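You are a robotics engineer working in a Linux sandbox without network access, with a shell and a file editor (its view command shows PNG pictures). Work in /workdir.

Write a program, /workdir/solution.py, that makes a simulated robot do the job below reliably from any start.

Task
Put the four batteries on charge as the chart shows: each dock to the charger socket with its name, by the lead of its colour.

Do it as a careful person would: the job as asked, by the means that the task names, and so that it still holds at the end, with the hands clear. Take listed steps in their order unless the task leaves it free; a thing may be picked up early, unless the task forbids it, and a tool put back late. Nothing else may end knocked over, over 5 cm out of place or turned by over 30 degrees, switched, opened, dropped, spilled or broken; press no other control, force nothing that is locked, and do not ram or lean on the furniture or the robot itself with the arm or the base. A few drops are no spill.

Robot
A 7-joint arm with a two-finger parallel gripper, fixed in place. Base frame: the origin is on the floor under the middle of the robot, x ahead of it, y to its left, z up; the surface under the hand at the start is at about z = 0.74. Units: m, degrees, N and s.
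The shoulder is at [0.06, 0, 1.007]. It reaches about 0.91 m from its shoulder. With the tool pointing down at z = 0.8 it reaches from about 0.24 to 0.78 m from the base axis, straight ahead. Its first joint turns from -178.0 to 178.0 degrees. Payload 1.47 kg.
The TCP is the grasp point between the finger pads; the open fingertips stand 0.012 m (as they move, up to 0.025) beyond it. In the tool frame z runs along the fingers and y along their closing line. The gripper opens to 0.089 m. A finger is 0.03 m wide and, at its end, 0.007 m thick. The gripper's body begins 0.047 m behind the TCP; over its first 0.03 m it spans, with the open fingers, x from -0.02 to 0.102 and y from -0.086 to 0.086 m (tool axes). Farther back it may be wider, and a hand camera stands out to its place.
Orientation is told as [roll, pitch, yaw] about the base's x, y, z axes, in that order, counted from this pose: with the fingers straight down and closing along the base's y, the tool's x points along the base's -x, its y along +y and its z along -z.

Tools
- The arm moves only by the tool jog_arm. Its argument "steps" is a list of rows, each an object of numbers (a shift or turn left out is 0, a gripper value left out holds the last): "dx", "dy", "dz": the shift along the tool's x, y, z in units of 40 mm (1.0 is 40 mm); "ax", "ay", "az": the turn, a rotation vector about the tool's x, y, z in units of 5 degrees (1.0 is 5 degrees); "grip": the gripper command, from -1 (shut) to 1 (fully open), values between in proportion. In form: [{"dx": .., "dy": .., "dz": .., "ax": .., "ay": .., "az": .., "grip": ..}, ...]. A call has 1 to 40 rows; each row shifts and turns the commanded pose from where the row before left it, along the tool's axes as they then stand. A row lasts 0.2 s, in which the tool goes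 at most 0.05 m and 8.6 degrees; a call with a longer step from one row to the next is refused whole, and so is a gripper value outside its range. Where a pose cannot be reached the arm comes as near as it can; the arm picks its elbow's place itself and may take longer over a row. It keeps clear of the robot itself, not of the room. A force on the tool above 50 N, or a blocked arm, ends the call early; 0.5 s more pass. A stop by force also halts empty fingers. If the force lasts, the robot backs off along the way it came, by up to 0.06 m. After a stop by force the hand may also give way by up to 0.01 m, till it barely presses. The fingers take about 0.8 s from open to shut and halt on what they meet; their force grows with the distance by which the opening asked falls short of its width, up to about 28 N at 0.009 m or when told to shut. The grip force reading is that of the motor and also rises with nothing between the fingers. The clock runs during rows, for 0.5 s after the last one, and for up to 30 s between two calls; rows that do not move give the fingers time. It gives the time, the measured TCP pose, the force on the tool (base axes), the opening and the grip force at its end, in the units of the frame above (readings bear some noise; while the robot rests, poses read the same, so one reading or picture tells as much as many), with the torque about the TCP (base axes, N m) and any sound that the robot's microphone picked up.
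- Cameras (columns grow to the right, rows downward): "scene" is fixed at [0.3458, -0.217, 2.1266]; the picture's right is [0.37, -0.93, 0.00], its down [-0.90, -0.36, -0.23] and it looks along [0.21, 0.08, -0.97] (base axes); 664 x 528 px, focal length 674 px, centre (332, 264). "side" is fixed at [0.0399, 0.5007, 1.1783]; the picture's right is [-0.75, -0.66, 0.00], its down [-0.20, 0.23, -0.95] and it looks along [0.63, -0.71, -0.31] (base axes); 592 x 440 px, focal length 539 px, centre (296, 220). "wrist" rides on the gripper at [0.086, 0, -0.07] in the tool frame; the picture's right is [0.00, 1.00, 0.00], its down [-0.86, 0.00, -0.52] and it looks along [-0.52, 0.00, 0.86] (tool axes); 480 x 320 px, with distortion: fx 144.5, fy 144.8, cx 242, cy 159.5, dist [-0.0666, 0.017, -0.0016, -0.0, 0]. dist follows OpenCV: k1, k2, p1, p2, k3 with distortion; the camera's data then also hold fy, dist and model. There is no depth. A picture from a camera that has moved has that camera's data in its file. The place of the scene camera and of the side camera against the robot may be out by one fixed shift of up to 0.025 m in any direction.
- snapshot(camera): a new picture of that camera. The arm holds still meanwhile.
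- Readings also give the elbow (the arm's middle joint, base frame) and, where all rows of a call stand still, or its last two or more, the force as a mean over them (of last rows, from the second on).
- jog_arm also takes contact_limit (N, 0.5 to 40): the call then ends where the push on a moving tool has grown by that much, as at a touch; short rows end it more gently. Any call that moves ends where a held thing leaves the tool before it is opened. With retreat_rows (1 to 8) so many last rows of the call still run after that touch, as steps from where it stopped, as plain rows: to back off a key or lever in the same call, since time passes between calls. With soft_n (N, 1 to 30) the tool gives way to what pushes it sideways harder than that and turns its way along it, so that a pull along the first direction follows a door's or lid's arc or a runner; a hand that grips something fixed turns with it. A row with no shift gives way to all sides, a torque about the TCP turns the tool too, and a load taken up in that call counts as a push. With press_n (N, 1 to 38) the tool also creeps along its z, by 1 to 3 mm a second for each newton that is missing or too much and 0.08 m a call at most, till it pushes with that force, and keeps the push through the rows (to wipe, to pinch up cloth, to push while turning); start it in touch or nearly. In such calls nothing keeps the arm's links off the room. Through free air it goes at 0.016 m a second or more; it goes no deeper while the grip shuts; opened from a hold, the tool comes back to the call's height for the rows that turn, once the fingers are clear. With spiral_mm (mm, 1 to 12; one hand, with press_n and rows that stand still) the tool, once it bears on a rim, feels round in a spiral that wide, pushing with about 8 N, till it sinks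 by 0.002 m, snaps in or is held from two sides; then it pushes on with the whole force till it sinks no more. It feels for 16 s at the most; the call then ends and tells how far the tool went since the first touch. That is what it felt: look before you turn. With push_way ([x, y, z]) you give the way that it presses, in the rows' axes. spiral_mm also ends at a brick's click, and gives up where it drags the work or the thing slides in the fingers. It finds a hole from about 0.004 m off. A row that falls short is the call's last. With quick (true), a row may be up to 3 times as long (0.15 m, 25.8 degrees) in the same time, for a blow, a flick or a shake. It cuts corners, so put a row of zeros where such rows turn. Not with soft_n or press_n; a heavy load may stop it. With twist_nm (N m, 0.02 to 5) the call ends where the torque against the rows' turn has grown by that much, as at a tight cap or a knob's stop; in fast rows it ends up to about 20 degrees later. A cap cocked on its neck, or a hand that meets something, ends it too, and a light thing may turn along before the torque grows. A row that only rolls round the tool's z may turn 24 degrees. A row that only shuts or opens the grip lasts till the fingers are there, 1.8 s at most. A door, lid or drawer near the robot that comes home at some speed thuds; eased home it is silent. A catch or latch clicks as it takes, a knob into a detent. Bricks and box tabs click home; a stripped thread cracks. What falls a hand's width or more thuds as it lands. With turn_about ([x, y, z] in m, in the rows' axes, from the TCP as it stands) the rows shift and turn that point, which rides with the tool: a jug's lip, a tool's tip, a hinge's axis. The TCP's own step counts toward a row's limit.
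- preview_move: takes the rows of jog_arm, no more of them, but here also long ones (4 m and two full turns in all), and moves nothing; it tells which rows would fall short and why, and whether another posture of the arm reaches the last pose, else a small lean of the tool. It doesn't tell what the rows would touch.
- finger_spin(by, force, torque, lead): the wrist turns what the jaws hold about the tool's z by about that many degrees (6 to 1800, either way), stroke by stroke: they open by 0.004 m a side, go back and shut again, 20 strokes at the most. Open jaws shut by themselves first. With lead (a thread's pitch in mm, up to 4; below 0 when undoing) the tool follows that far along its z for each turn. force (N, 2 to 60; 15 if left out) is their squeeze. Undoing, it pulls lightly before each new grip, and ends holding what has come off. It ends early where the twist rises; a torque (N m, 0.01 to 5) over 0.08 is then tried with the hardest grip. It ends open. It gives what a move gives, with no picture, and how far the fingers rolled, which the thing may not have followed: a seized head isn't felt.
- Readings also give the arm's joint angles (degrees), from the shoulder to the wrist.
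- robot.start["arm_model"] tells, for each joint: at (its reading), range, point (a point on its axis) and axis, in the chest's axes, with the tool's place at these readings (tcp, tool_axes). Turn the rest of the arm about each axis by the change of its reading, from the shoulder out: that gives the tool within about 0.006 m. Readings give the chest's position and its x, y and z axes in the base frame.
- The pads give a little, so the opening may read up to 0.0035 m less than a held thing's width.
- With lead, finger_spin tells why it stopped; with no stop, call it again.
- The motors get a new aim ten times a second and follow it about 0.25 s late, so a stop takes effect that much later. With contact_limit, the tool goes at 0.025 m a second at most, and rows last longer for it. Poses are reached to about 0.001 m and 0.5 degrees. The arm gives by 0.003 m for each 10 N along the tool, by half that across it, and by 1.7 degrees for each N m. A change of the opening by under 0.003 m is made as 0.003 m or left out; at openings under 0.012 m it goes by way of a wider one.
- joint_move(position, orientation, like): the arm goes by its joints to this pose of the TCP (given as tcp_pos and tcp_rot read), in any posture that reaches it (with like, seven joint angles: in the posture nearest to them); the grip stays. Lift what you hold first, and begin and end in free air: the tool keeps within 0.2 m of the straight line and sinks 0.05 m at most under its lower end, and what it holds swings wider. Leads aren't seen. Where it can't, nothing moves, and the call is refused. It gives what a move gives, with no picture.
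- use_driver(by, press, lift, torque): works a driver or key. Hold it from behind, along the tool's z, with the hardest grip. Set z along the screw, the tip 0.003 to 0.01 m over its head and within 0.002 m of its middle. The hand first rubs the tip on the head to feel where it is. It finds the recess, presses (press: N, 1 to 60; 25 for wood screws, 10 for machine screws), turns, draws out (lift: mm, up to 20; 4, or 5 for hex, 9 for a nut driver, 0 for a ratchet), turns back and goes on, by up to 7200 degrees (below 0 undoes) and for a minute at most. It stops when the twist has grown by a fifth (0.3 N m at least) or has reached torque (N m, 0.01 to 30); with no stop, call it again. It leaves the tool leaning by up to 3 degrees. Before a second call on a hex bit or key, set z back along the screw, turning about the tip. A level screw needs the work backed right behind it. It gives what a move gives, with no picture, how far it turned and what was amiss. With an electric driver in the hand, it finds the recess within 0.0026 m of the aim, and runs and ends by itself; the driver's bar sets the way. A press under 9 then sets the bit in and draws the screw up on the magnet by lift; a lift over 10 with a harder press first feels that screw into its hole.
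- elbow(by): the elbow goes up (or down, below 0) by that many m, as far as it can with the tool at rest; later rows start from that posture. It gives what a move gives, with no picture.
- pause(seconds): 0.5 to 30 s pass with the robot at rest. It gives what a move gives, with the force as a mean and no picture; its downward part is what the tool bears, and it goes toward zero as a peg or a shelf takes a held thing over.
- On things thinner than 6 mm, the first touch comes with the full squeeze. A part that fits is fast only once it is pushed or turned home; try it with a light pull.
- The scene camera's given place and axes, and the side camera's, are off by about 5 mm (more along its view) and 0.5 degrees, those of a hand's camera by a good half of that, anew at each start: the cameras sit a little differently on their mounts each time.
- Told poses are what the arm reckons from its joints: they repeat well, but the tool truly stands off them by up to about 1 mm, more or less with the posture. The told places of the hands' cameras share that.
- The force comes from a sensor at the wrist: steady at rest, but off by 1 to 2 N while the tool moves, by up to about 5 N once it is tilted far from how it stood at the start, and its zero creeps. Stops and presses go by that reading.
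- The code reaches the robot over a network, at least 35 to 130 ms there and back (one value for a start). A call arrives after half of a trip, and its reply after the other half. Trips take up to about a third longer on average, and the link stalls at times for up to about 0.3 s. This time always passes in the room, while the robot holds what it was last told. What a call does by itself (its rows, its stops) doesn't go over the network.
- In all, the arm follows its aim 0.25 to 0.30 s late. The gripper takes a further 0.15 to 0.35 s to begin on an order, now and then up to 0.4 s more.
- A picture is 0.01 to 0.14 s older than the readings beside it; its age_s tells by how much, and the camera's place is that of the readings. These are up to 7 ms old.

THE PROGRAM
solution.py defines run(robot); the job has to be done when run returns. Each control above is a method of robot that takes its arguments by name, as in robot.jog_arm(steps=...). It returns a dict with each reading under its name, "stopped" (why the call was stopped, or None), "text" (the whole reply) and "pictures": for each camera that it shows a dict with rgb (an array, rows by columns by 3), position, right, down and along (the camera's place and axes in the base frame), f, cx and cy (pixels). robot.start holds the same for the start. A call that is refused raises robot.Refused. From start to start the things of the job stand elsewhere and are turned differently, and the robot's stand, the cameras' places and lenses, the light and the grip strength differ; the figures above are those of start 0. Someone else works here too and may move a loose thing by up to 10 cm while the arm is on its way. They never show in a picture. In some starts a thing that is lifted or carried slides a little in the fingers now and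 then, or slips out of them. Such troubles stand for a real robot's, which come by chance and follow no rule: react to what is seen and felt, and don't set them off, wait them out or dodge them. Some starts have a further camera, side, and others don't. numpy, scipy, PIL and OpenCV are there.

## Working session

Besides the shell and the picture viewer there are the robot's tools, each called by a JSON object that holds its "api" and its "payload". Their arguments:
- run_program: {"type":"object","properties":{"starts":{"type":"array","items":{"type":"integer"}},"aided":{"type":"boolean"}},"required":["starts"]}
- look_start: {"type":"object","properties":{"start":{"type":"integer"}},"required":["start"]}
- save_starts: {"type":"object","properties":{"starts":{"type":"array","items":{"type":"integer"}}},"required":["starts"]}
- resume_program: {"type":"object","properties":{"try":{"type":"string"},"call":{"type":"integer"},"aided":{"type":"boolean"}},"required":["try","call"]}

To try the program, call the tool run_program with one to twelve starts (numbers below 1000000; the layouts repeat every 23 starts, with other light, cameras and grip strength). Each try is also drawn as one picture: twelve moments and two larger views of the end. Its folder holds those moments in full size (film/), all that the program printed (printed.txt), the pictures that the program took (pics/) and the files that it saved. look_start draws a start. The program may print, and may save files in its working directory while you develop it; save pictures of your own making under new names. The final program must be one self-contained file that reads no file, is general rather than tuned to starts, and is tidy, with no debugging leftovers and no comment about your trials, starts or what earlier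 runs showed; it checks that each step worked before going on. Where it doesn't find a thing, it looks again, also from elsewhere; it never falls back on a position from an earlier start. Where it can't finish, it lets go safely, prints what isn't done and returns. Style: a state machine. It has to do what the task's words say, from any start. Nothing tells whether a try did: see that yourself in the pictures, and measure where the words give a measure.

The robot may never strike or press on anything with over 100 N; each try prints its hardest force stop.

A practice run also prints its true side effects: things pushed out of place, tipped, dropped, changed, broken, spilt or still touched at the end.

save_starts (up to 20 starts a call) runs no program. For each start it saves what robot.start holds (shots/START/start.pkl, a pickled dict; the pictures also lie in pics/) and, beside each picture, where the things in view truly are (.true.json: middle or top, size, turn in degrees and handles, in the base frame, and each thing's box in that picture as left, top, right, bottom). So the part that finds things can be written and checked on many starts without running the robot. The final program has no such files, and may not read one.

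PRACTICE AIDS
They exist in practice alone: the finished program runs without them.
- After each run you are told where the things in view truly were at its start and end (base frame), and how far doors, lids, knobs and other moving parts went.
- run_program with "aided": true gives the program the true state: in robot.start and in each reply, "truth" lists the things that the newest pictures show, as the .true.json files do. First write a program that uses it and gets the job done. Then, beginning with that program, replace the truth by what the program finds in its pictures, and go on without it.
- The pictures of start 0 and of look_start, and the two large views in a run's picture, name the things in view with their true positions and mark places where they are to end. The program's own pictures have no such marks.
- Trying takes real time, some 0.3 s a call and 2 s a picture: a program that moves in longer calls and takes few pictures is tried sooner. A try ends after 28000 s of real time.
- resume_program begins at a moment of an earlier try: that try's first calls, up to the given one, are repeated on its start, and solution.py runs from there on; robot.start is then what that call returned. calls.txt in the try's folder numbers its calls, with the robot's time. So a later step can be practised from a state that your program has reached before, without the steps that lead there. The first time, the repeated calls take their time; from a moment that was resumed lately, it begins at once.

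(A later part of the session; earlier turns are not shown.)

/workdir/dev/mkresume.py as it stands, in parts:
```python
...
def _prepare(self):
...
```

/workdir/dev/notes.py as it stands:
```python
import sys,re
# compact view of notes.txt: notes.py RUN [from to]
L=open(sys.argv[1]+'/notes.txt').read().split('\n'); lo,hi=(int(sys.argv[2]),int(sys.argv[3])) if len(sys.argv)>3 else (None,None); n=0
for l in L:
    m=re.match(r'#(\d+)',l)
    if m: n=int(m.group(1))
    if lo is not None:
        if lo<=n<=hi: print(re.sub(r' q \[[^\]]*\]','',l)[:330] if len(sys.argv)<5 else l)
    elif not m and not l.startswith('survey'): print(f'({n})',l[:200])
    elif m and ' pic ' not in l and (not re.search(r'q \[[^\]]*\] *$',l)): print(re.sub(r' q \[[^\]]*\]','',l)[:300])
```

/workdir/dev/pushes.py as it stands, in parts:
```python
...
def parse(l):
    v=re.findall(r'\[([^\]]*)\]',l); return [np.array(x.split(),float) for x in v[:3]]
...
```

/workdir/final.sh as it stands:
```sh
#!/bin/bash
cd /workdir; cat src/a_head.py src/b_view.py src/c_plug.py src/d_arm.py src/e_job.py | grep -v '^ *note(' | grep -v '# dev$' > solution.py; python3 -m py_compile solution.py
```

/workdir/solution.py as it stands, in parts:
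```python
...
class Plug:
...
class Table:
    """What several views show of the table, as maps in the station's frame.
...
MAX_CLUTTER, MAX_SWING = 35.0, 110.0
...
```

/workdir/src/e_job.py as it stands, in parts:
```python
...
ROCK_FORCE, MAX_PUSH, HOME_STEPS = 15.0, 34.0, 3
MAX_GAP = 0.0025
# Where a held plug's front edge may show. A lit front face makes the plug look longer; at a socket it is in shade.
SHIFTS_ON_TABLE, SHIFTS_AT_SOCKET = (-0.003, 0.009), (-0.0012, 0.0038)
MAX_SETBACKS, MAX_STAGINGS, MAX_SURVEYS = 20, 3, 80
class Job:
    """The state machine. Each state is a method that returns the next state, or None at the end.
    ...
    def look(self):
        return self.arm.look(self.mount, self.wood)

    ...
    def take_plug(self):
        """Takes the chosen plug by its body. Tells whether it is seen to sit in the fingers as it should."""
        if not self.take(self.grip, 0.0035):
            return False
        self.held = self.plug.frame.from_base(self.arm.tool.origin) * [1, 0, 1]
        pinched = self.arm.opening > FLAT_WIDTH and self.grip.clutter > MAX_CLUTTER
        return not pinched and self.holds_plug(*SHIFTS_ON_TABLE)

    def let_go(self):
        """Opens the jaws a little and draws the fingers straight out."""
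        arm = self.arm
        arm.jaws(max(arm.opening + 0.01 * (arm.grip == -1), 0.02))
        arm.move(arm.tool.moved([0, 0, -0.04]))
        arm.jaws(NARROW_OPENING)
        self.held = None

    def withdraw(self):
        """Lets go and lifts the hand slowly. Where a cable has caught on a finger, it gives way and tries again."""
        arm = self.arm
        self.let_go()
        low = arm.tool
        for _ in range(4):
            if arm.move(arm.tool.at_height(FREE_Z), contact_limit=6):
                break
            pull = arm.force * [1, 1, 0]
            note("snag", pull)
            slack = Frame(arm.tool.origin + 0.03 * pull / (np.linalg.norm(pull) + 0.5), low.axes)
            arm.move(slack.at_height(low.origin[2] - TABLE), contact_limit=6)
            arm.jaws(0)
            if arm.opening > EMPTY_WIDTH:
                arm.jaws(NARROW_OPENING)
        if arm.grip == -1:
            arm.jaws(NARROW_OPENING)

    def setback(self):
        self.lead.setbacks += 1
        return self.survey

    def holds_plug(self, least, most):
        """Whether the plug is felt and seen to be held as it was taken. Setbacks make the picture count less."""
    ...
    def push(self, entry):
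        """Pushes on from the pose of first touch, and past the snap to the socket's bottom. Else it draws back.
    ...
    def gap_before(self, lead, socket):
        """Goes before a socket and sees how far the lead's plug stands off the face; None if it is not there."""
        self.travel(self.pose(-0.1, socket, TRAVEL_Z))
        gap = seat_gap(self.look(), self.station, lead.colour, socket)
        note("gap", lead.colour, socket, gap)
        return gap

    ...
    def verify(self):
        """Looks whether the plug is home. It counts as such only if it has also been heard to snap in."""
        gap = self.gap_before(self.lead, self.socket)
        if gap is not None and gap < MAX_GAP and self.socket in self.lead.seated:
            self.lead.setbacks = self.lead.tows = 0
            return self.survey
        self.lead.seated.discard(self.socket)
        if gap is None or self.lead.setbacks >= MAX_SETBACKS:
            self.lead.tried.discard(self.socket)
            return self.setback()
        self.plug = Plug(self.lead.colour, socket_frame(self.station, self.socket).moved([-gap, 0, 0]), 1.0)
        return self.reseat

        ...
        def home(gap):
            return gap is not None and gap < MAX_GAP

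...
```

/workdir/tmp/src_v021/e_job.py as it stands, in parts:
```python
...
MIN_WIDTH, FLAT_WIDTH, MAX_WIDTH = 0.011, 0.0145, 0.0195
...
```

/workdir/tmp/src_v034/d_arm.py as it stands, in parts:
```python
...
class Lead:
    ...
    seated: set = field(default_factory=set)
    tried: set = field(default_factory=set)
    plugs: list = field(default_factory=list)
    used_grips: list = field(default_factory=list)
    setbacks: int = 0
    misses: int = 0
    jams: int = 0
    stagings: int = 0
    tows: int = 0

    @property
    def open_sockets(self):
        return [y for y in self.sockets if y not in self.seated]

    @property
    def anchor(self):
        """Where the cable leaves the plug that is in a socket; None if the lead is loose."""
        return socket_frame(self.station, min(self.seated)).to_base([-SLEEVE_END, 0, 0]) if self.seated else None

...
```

View /workdir/tmp/sheet.png

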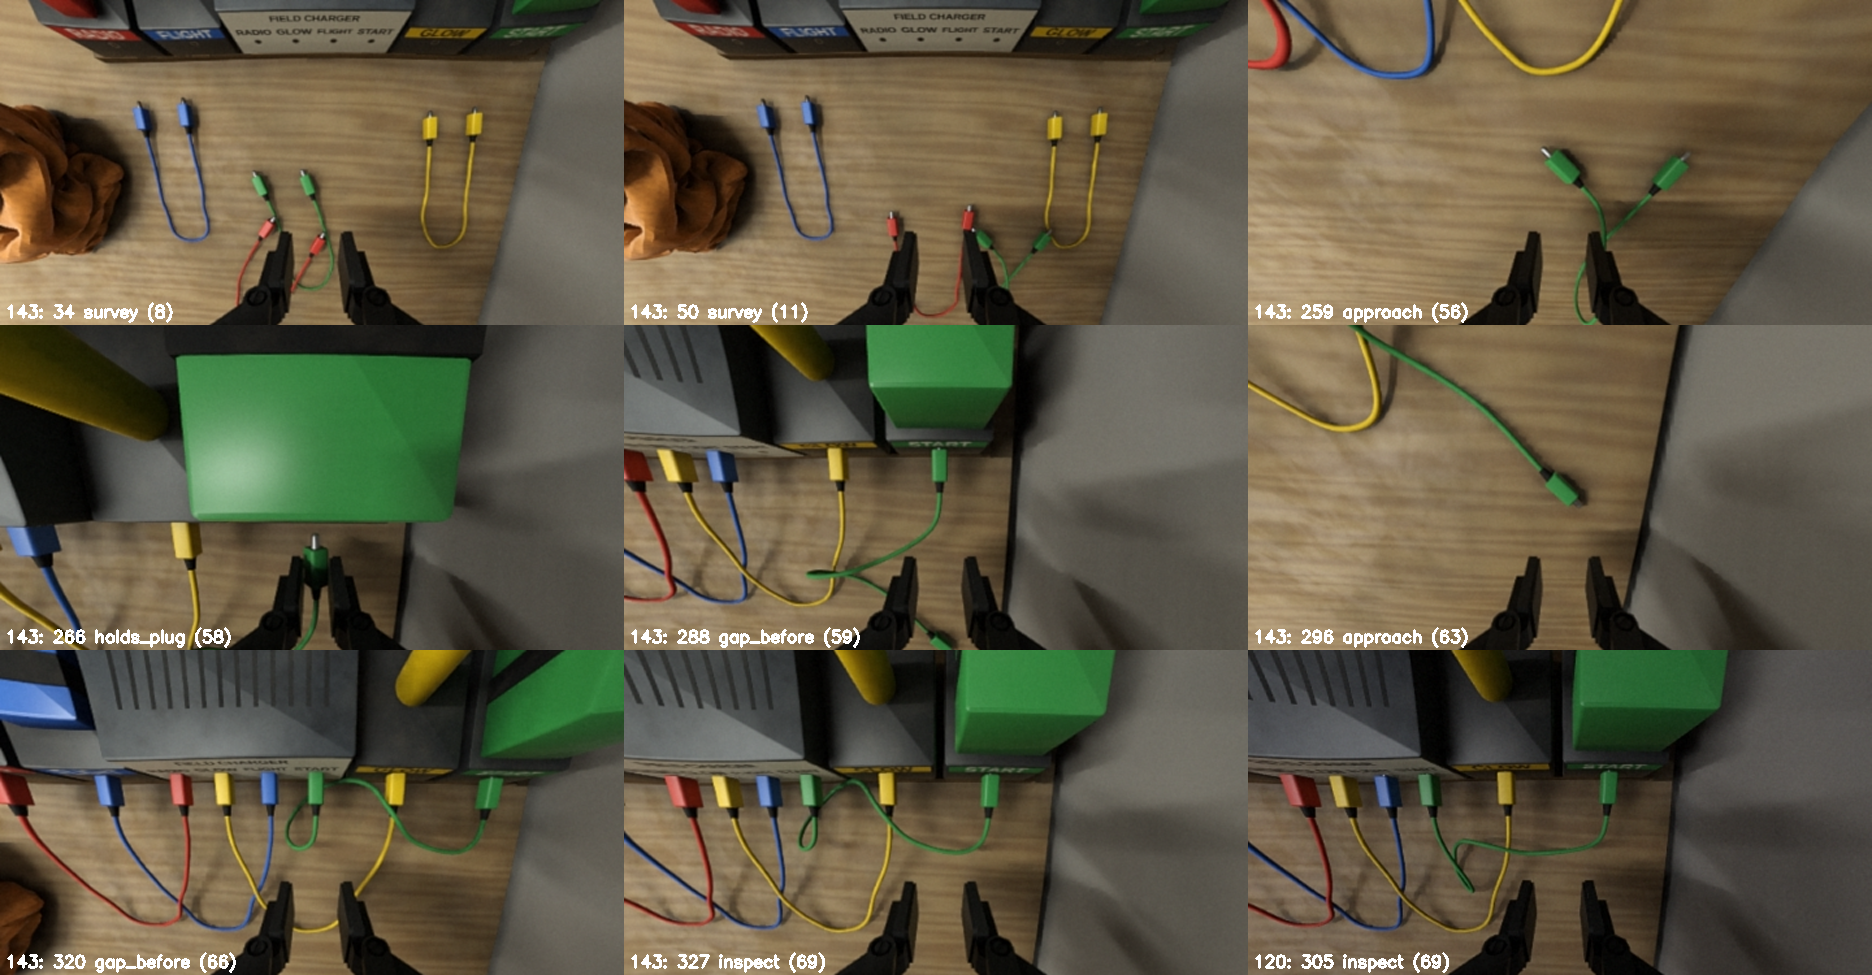

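```bash
cd /workdir; cat runs/03[34]_*/notes.txt | grep '^gap' | awk '{printf "%.1f\n",$4*1000}' | sort -g | uniq -c | awk '{printf "%s:%s ",$2,$1}'; echo; python3 - <<'EOF'
def sub(path, pairs):
    s=open(path).read()
    for a,b in pairs:
        assert s.count(a)==1,(path,a)
        s=s.replace(a,b)
    open(path,'w').write(s)
sub('src/e_job.py',[
("MAX_GAP = 0.0025\n","GOOD_GAP, MAX_GAP = 0.0013, 0.0028\n"),
('''        gap = self.gap_before(self.lead, self.socket)
        if gap is not None and gap < MAX_GAP and self.socket in self.lead.seated:
            self.lead.setbacks = self.lead.tows = 0
            return self.survey
        self.lead.seated.discard(self.socket)
        if gap is None or self.lead.setbacks >= MAX_SETBACKS:
            self.lead.tried.discard(self.socket)
            return self.setback()
        self.plug = Plug(self.lead.colour, socket_frame''','''        lead, gap = self.lead, self.gap_before(self.lead, self.socket)
        if gap is not None and gap < (MAX_GAP if lead.reseats else GOOD_GAP) and self.socket in lead.seated:
            lead.setbacks = lead.tows = lead.reseats = 0
            return self.survey
        lead.seated.discard(self.socket)
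        if gap is None or lead.setbacks >= MAX_SETBACKS:
            lead.tried.discard(self.socket)
            return self.setback()
        self.plug = Plug(lead.colour, socket_frame'''),
('''        self.lead.setbacks += 1
        if self.take_plug():''','''        self.lead.setbacks += 1
        self.lead.reseats += 1
        if self.take_plug():'''),
])
sub('src/d_arm.py',[("    tows: int = 0\n","    tows: int = 0\n    reseats: int = 0\n")])
EOF
python3 dev/mkresume.py runs/034_start143; cat >> solution.py <<'EOF'
def _prepare2(self):
    _prepare(self)
    self.views = [self.look()]; self.table = Table(self.views, self.station, self.taken)
    self.lead = [l for l in self.leads if l.colour == "green"][0]; self.socket = self.lead.sockets[0]; self.lead.tried.add(self.socket)
    return self.verify
Job.prepare = _prepare2
EOF
sed -n '285,292p' runs/034_start143/calls.txt | cut -c1-100
```

```text
-0.8:4 -0.6:8 -0.4:19 -0.2:19 -0.0:17 0.2:6 0.4:2 0.6:1 0.8:1 1.0:2 1.6:1 
285 524.6 s jog_arm
286 526.0 s jog_arm
287 527.5 s jog_arm
288 527.6 s snapshot
289 530.8 s jog_arm
290 530.9 s snapshot
291 533.1 s jog_arm
292 533.2 s snapshot
```

{"api": "resume_program", "payload": {"try": "034_start143", "call": 288}}

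```text
start 143: the program crashed; ended at 530 s after 3 calls; force stops 0; side effects: none; picture: runs/035_start143/film.png
truly, at the start (base frame, m): red lead middle [0.515, -0.11, 0.744]; red plug middle [0.621, -0.125, 0.746], turned -116.0 degrees; red plug middle [0.597, -0.18, 0.746], turned -113.0 degrees; blue lead middle [0.544, 0.103, 0.743]; blue plug middle [0.646, 0.138, 0.746], turned -87.0 degrees; blue plug middle [0.649, 0.078, 0.746], turned -87.0 degrees; yellow lead middle [0.532, -0.281, 0.743]; yellow plug middle [0.632, -0.24, 0.746], turned -84.0 degrees; yellow plug middle [0.638, -0.3, 0.746], turned -84.0 degrees; green lead middle [0.484, -0.096, 0.744]; green plug middle [0.559, -0.018, 0.747], turned -59.0 degrees; green plug middle [0.588, -0.07, 0.747], turned -61.0 degrees; orange t-shirt middle [0.557, 0.274, 0.777], its own corners (two of the hem, then the upper outer ends) [[0.577, 0.219, 0.743], [0.54, 0.273, 0.741], [0.574, 0.367, 0.741], [0.607, 0.295, 0.741]], the middle of its top edge [0.574, 0.313, 0.793], 17% lying open
truly, at the end (base frame, m): red lead middle [0.605, 0.05, 0.759]; red plug middle [0.702, 0.127, 0.776], turned -90.0 degrees; red plug middle [0.702, -0.03, 0.776], turned -90.0 degrees; blue lead middle [0.605, -0.035, 0.758]; blue plug middle [0.702, 0.039, 0.776], turned -90.0 degrees; blue plug middle [0.702, -0.11, 0.776], turned -90.0 degrees; yellow lead middle [0.605, -0.143, 0.759]; yellow plug middle [0.702, -0.07, 0.776], turned -90.0 degrees; yellow plug middle [0.702, -0.219, 0.776], turned -90.0 degrees; green lead middle [0.597, -0.245, 0.768]; green plug middle [0.7, -0.307, 0.775], turned 44.0 degrees; green plug middle [0.497, -0.309, 0.746], turned 152.0 degrees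; orange t-shirt middle [0.557, 0.274, 0.777], its own corners (two of the hem, then the upper outer ends) [[0.577, 0.219, 0.743], [0.54, 0.273, 0.741], [0.574, 0.367, 0.741], [0.607, 0.295, 0.741]], the middle of its top edge [0.574, 0.313, 0.793], 17% lying open
Traceback (most recent call last):
  File "solution.py", line 1474, in run
    _run(_Proxy(robot))
    ~~~~^^^^^^^^^^^^^^^
  File "solution.py", line 1437, in run
    state = state()
  File "solution.py", line 1493, in _prepare2
    self.views = [self.look()]; self.table = Table(self.views, self.station, self.taken)
                                             ~~~~~^^^^^^^^^^^^^^^^^^^^^^^^^^^^^^^^^^^^^^
  File "solution.py", line 579, in __init__
    lone = (cv2.dilate(ranked[-2], np.ones((3, 3))) < 0.1) & (np.count_nonzero(merits, axis=0) > 1)
                       ~~~~~~^^^^
IndexError: index -2 is out of bounds for axis 0 with size 1
```

```bash
cd /workdir; sed -i 's/self.views = \[self.look()\]; self.table/self.views = [self.look()] * 2; self.table/' solution.py
```

```text
(no output)
```

{"api": "resume_program", "payload": {"try": "034_start143", "call": 288}}

```text
start 143: the program ran to its end; ended at 749 s after 151 calls; force stops 0; side effects: none; picture: runs/036_start143/film.png
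truly, at the start (base frame, m): red lead middle [0.515, -0.11, 0.744]; red plug middle [0.621, -0.125, 0.746], turned -116.0 degrees; red plug middle [0.597, -0.18, 0.746], turned -113.0 degrees; blue lead middle [0.544, 0.103, 0.743]; blue plug middle [0.646, 0.138, 0.746], turned -87.0 degrees; blue plug middle [0.649, 0.078, 0.746], turned -87.0 degrees; yellow lead middle [0.532, -0.281, 0.743]; yellow plug middle [0.632, -0.24, 0.746], turned -84.0 degrees; yellow plug middle [0.638, -0.3, 0.746], turned -84.0 degrees; green lead middle [0.484, -0.096, 0.744]; green plug middle [0.559, -0.018, 0.747], turned -59.0 degrees; green plug middle [0.588, -0.07, 0.747], turned -61.0 degrees; orange t-shirt middle [0.557, 0.274, 0.777], its own corners (two of the hem, then the upper outer ends) [[0.577, 0.219, 0.743], [0.54, 0.273, 0.741], [0.574, 0.367, 0.741], [0.607, 0.295, 0.741]], the middle of its top edge [0.574, 0.313, 0.793], 17% lying open
truly, at the end (base frame, m): red lead middle [0.605, 0.05, 0.759]; red plug middle [0.702, 0.127, 0.776], turned -90.0 degrees; red plug middle [0.702, -0.03, 0.776], turned -90.0 degrees; blue lead middle [0.605, -0.035, 0.758]; blue plug middle [0.702, 0.039, 0.776], turned -90.0 degrees; blue plug middle [0.702, -0.11, 0.776], turned -90.0 degrees; yellow lead middle [0.605, -0.143, 0.759]; yellow plug middle [0.702, -0.07, 0.776], turned -90.0 degrees; yellow plug middle [0.702, -0.219, 0.776], turned -90.0 degrees; green lead middle [0.676, -0.196, 0.768]; green plug middle [0.702, -0.306, 0.776], turned 61.0 degrees; green plug middle [0.702, -0.15, 0.776], turned -170.0 degrees; orange t-shirt middle [0.557, 0.274, 0.777], its own corners (two of the hem, then the upper outer ends) [[0.577, 0.219, 0.743], [0.54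, 0.273, 0.741], [0.574, 0.367, 0.741], [0.607, 0.295, 0.741]], the middle of its top edge [0.574, 0.313, 0.793], 17% lying open
All four docks are connected.
```

```bash
cd /workdir; R=$(ls -d runs/* | tail -n 1); echo $R; python3 dev/notes.py $R 4 20 | cut -c1-170; grep "^push\|^gap\|^inspect" $R/notes.txt | cut -c1-220
```

```text
runs/036_start143
#4 move t534 [0.615 -0.3075 0.8488] [0.2 19.6 -179.7] F [-0.3 0.2 -0.4] w 0.03 0.1 
#5 pic 2 look<look<gap_before
gap green -0.217 0.0014
#6 jaws t535 [0.615 -0.307 0.8479] [-0.1 20.1 -179.8] F [-0.3 0.2 -0.2] w 0.022 0.1 
#7 move t537 [0.6874 -0.3067 0.8241] [0.1 19.6 179.7] F [-0.5 1.1 -0.4] w 0.022 0 
#8 move t538 [0.6872 -0.308 0.7986] [-0.2 20.1 -179.9] F [-0.3 0.3 -0.5] w 0.022 0 
#9 jaws t540 [0.6874 -0.3078 0.7989] [-0.1 20.1 -179.9] F [-0.3 0.8 -0.5] w 0.0133 27.7 
#10 pic 3 look<look<holds_plug
held None 0.0133
#11 jaws t542 [0.6874 -0.3078 0.7989] [-0.1 20.1 -179.9] F [-0.4 0.4 -0.7] w 0.0231 0 
#12 move t543 [0.6737 -0.3081 0.8359] [-0.2 20.1 -179.9] F [0 0.6 -0.2] w 0.0231 0.1 
#13 jaws t544 [0.6737 -0.308 0.836] [-0.2 20.1 -179.9] F [0 0.7 -0.4] w 0.03 0 
#14 move t547 [0.5261 -0.0898 0.9083] [0.2 16.9 179.8] F [0.1 0.6 -1] w 0.03 0.1 
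#15 pic 4 look<look<survey
#16 move t549 [0.456 -0.0094 0.8897] [0.1 0.2 179.9] F [0.3 0.4 -0.6] w 0.03 0 
#17 pic 5 look<look<survey
#18 move t552 [0.4549 -0.1703 0.8876] [0 0.1 179.8] F [0.2 0.3 -0.8] w 0.03 0 
#19 pic 6 look<look<survey
#20 move t554 [0.5558 -0.2298 0.8685] [0 9.8 -179.7] F [-0.5 0.1 -0.8] w 0.03 0 
gap green -0.217 0.0014
gap green -0.217 0.0014
gap green -0.217 0.0012
gap green -0.217 0.0012
gap green -0.217 0.0012
push green -0.217 home -1.6:0 0.3:1 1.3:3 2.6:6 3.7:7 4.3:9 4.9:13 5.5:16 R 8.6:15 9.8:16 9.9:19 [-19 5.2 6]
gap green -0.217 -2.949e-17
push green -0.06 home -1.2:0 -0.0:2 0.9:5 2.3:6 3.2:8 4.3:11 6.1:11 7.9:11 8.7:15 8.7:20 8.8:24 [-23.5 3.3 6.7]
gap green -0.06 -0.0002
inspect {0.217:-0.0002 0.129:-0.0004 0.06:-0.0004 -0.02:-0.0004 0.02:-2.949e-17 -0.06:-0.0004 -0.129:-0.0006 -0.217:-2.949e-17}
```

```bash
cd /workdir; python3 - <<'EOF'
def sub(path, pairs):
    s=open(path).read()
    for a,b in pairs:
        assert s.count(a)==1,(path,a)
        s=s.replace(a,b)
    open(path,'w').write(s)
sub('src/e_job.py',[
('''Tells whether it is seen to sit in the fingers as it should."""''','''Tells whether the fingers feel it, and no cable with it."""'''),
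('''        pinched = self.arm.opening > FLAT_WIDTH and self.grip.clutter > MAX_CLUTTER
        return not pinched and self.holds_plug(*SHIFTS_ON_TABLE)
''','''        return MIN_WIDTH < self.arm.opening < (FLAT_WIDTH if self.grip.clutter > MAX_CLUTTER else MAX_WIDTH)
'''),
('''        if self.take_plug():
            self.lead.misses = 0''','''        if self.take_plug() and self.holds_plug(*SHIFTS_ON_TABLE):
            self.lead.misses = 0'''),
('''        if gap is not None and gap < (MAX_GAP if lead.reseats else GOOD_GAP) and self.socket in lead.seated:
            lead.setbacks = lead.tows = lead.reseats = 0
            return self.survey
        lead.seated.discard(self.socket)
''','''        if gap is None or gap >= MAX_GAP:
            lead.seated.discard(self.socket)
        if self.socket in lead.seated and (gap < GOOD_GAP or lead.reseats or lead.setbacks >= MAX_SETBACKS):
            lead.setbacks = lead.tows = lead.reseats = 0
            return self.survey
'''),
('''        """Looks whether the plug is home. It counts as such only if it has also been heard to snap in."""''',
 '''        """Looks whether the plug is home. It must have been heard to snap in; a small gap is worth one more push."""'''),
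('''        self.lead.tried.add(self.socket)
''','''        self.lead.tried.add(self.socket)
        self.lead.seated.discard(self.socket)
'''),
('''        self.let_go()
        return self.survey

    def inspect''','''        self.let_go()
        return self.verify

    def inspect'''),
])
EOF
python3 dev/mkresume.py runs/034_start143; cat >> solution.py <<'EOF'
def _prepare2(self):
    _prepare(self)
    self.views = [self.look()] * 2; self.table = Table(self.views, self.station, self.taken)
    self.lead = [l for l in self.leads if l.colour == "blue"][0]; self.socket = self.lead.sockets[0]; self.lead.tried.add(self.socket)
    self.lead.seated.discard(self.socket)
    s = self.verify
    while s != self.survey: s = s()
    self.lead = [l for l in self.leads if l.colour == "green"][0]; self.socket = self.lead.sockets[0]; self.lead.tried.add(self.socket)
    global GOOD_GAP
    GOOD_GAP = 0.001
    return self.verify
Job.prepare = _prepare2
EOF
```

```text
(no output)
```

{"api": "resume_program", "payload": {"try": "034_start143", "call": 288}}

```text
start 143: the program ran to its end; ended at 674 s after 96 calls; force stops 0; side effects: none; picture: runs/037_start143/film.png
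truly, at the start (base frame, m): red lead middle [0.515, -0.11, 0.744]; red plug middle [0.621, -0.125, 0.746], turned -116.0 degrees; red plug middle [0.597, -0.18, 0.746], turned -113.0 degrees; blue lead middle [0.544, 0.103, 0.743]; blue plug middle [0.646, 0.138, 0.746], turned -87.0 degrees; blue plug middle [0.649, 0.078, 0.746], turned -87.0 degrees; yellow lead middle [0.532, -0.281, 0.743]; yellow plug middle [0.632, -0.24, 0.746], turned -84.0 degrees; yellow plug middle [0.638, -0.3, 0.746], turned -84.0 degrees; green lead middle [0.484, -0.096, 0.744]; green plug middle [0.559, -0.018, 0.747], turned -59.0 degrees; green plug middle [0.588, -0.07, 0.747], turned -61.0 degrees; orange t-shirt middle [0.557, 0.274, 0.777], its own corners (two of the hem, then the upper outer ends) [[0.577, 0.219, 0.743], [0.54, 0.273, 0.741], [0.574, 0.367, 0.741], [0.607, 0.295, 0.741]], the middle of its top edge [0.574, 0.313, 0.793], 17% lying open
truly, at the end (base frame, m): red lead middle [0.605, 0.05, 0.759]; red plug middle [0.702, 0.127, 0.776], turned -90.0 degrees; red plug middle [0.702, -0.03, 0.776], turned -90.0 degrees; blue lead middle [0.605, -0.034, 0.758]; blue plug middle [0.702, 0.039, 0.776], turned -90.0 degrees; blue plug middle [0.702, -0.11, 0.776], turned -90.0 degrees; yellow lead middle [0.605, -0.143, 0.759]; yellow plug middle [0.702, -0.07, 0.776], turned -90.0 degrees; yellow plug middle [0.702, -0.219, 0.776], turned -90.0 degrees; green lead middle [0.676, -0.196, 0.768]; green plug middle [0.702, -0.307, 0.776], turned 25.0 degrees; green plug middle [0.702, -0.15, 0.776], turned -87.0 degrees; orange t-shirt middle [0.557, 0.274, 0.777], its own corners (two of the hem, then the upper outer ends) [[0.577, 0.219, 0.743], [0.54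, 0.273, 0.741], [0.574, 0.367, 0.741], [0.607, 0.295, 0.741]], the middle of its top edge [0.574, 0.313, 0.793], 17% lying open
All four docks are connected.
```

```bash
cd /workdir; R=$(ls -d runs/* | tail -n 1); echo $R; python3 dev/notes.py $R 6 12 | cut -c1-170; grep "^push\|^gap\|^inspect" $R/notes.txt | cut -c1-220
```

```text
runs/037_start143
#6 jaws t534 [0.6161 -0.1103 0.8493] [-0.1 19.9 -179.9] F [-0.2 0.3 -0.7] w 0.022 0 
#7 move t535 [0.6891 -0.1102 0.8247] [0 20.3 179.6] F [-0.4 0.2 -0.6] w 0.022 0 
#8 move t537 [0.6893 -0.1096 0.7981] [-0.1 20.2 -179.9] F [-0.6 0.3 -0.5] w 0.022 0.1 
#9 jaws t539 [0.6887 -0.1102 0.7984] [-0.1 19.8 -179.9] F [-0.9 -0.3 -0.4] w 0.0133 28.2 
#10 move t540 [0.6764 -0.1098 0.8007] [0 20.1 -180] F [-0.8 0.3 -0.6] w 0.0127 27.9  heard: pop
#11 nudge t541 [0.6786 -0.1103 0.8002] [0 20.1 -180] F [-0.5 0.3 -0.6] w 0.0127 27.7 
#12 nudge t542 [0.6799 -0.1101 0.8002] [0 20 180] F [-2.4 -0.5 -0.3] w 0.0127 28.6 
gap blue -0.02 -0.0004
push blue -0.02 home -0.2:-0 1.1:2 1.9:3 2.8:5 4.1:7 4.6:11 5.8:13 7.4:14 9.3:14 10.4:17 10.5:23 10.6:27 [-26.5 2.7 7.3]
gap blue -0.02 -0.0004
gap green -0.217 0.0014
push green -0.217 home -1.3:0 0.6:1 1.4:3 1.7:8 1.8:12 2.1:17 R 5.6:12 7.4:15 8.4:15 10.1:17 10.2:21 10.3:26 [-26.1 7.2 10.1]
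gap green -0.217 -0.0006
push green -0.06 home -0.7:1 -0.1:3 1.0:4 2.7:5 3.1:7 4.1:10 6.2:11 8.2:11 8.7:15 8.7:20 8.8:25 [-25.1 2.9 6.7]
gap green -0.06 -0.0004
inspect {0.217:-0.0002 0.129:-0.0002 0.06:-0.0002 -0.02:-0.0004 0.02:-0.0002 -0.06:-0.0004 -0.129:-0.0006 -0.217:-2.949e-17}
```

```bash
cd /workdir; cp -r src tmp/src_v038; ./final.sh; wc -l solution.py; awk 'length>120{print FILENAME": "FNR}' solution.py; grep -n "note\b\|# dev\|open(\|pickle\|truth\|trace\.append\|start [0-9]" solution.py; python3 - <<'EOF'
import ast,re,collections,builtins
s=open('/workdir/solution.py').read(); t=ast.parse(s)
words=collections.Counter(re.findall(r'[A-Za-z_]\w*',s))
names=set()
for n in ast.walk(t):
    if isinstance(n,(ast.FunctionDef,ast.ClassDef)): names.add(n.name)
    if isinstance(n,ast.Name) and isinstance(n.ctx,ast.Store): names.add(n.id)
    if isinstance(n,ast.alias): names.add((n.asname or n.name))
    if isinstance(n,ast.arg): names.add(n.arg)
print('used once:',[n for n in names if words[n]==1])
print('undefined:',{n.id for n in ast.walk(t) if isinstance(n,ast.Name) and n.id not in names and not hasattr(builtins,n.id)})
EOF
grep -n -B3 -A1 '^# -----' solution.py | head -60; sed -n '/    def reseat/,/def inspect/p;/    def verify/,/def reseat/p' solution.py; tail -n 14 solution.py
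```

```text
1421 solution.py
used once: []
undefined: {'refusal'}
115-                     self.axes @ Rotation.from_rotvec(share * spin).as_matrix())
116-
117-
118:# ---------------------------------------------------------------------------------------- pictures
119-
--
206-        return mask
207-
208-
209:# ------------------------------------------------------------------------- the station and the mount
210-
--
391-    return {COLOURS[c]: (DOCKS[d], PORTS[p]) for d, c, p in zip(docks, colours, ports)}
392-
393-
394:# ------------------------------------------------------------------------------------------- plugs
395-
--
542-    return None if shift is None else -shift
543-
544-
545:# ------------------------------------------------------------------------------------------- table
546-
--
663-        return {colour for colour in COLOURS if (self.at(self.colours[colour], points) > own + 0.12).any()}
664-
665-
666:# ------------------------------------------------------------------------------------------- plans
667-
--
934-    return next(filter(None, chain(*ways, sweep_transfers(table, lead, plug, tolerance))), None)
935-
936-
937:# --------------------------------------------------------------------------------------------- arm
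938-
--
998-        return View(self.robot.snapshot(camera="wrist")["pictures"]["wrist"], self.tool, self.opening, mount, wood)
999-
1000-
1001:# --------------------------------------------------------------------------------------------- job
1002-
    def verify(self):
        """Looks whether the plug is home. It must have been heard to snap in; a small gap is worth one more push."""
        lead, gap = self.lead, self.gap_before(self.lead, self.socket)
        if gap is None or gap >= MAX_GAP:
            lead.seated.discard(self.socket)
        if self.socket in lead.seated and (gap < GOOD_GAP or lead.reseats or lead.setbacks >= MAX_SETBACKS):
            lead.setbacks = lead.tows = lead.reseats = 0
            return self.survey
        if gap is None or lead.setbacks >= MAX_SETBACKS:
            lead.tried.discard(self.socket)
            return self.setback()
        self.plug = Plug(lead.colour, socket_frame(self.station, self.socket).moved([-gap, 0, 0]), 1.0)
        return self.reseat

    def reseat(self):
    def reseat(self):
        """Takes a plug that sticks in its socket without being home, to draw it back and push it in anew."""
        pose = grip_pose(self.plug.frame.to_base([GRIP_BACK, 0, 0]), self.station.heading, TILT)
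        self.grip = Grip(pose.raised(SOCKET_Z - PLUG_HALF[2]), 0.022, 0.0)
        self.lead.setbacks += 1
        self.lead.reseats += 1
        if self.take_plug():
            return self.insert
        self.let_go()
        return self.verify

    def inspect(self):
        missing = ", ".join(lead.colour for lead in self.leads if lead.open_sockets)
        print(f"Not done: these leads are not connected: {missing}." if missing else "All four docks are connected.")
        return None


def run(robot):
    job = Job(robot)
    state = job.prepare
    while state:
        try:
            state = state()
        except robot.Refused as refusal:
            print(f"The robot refused a move: {refusal}")
            state = None if state == job.finish else job.finish
```

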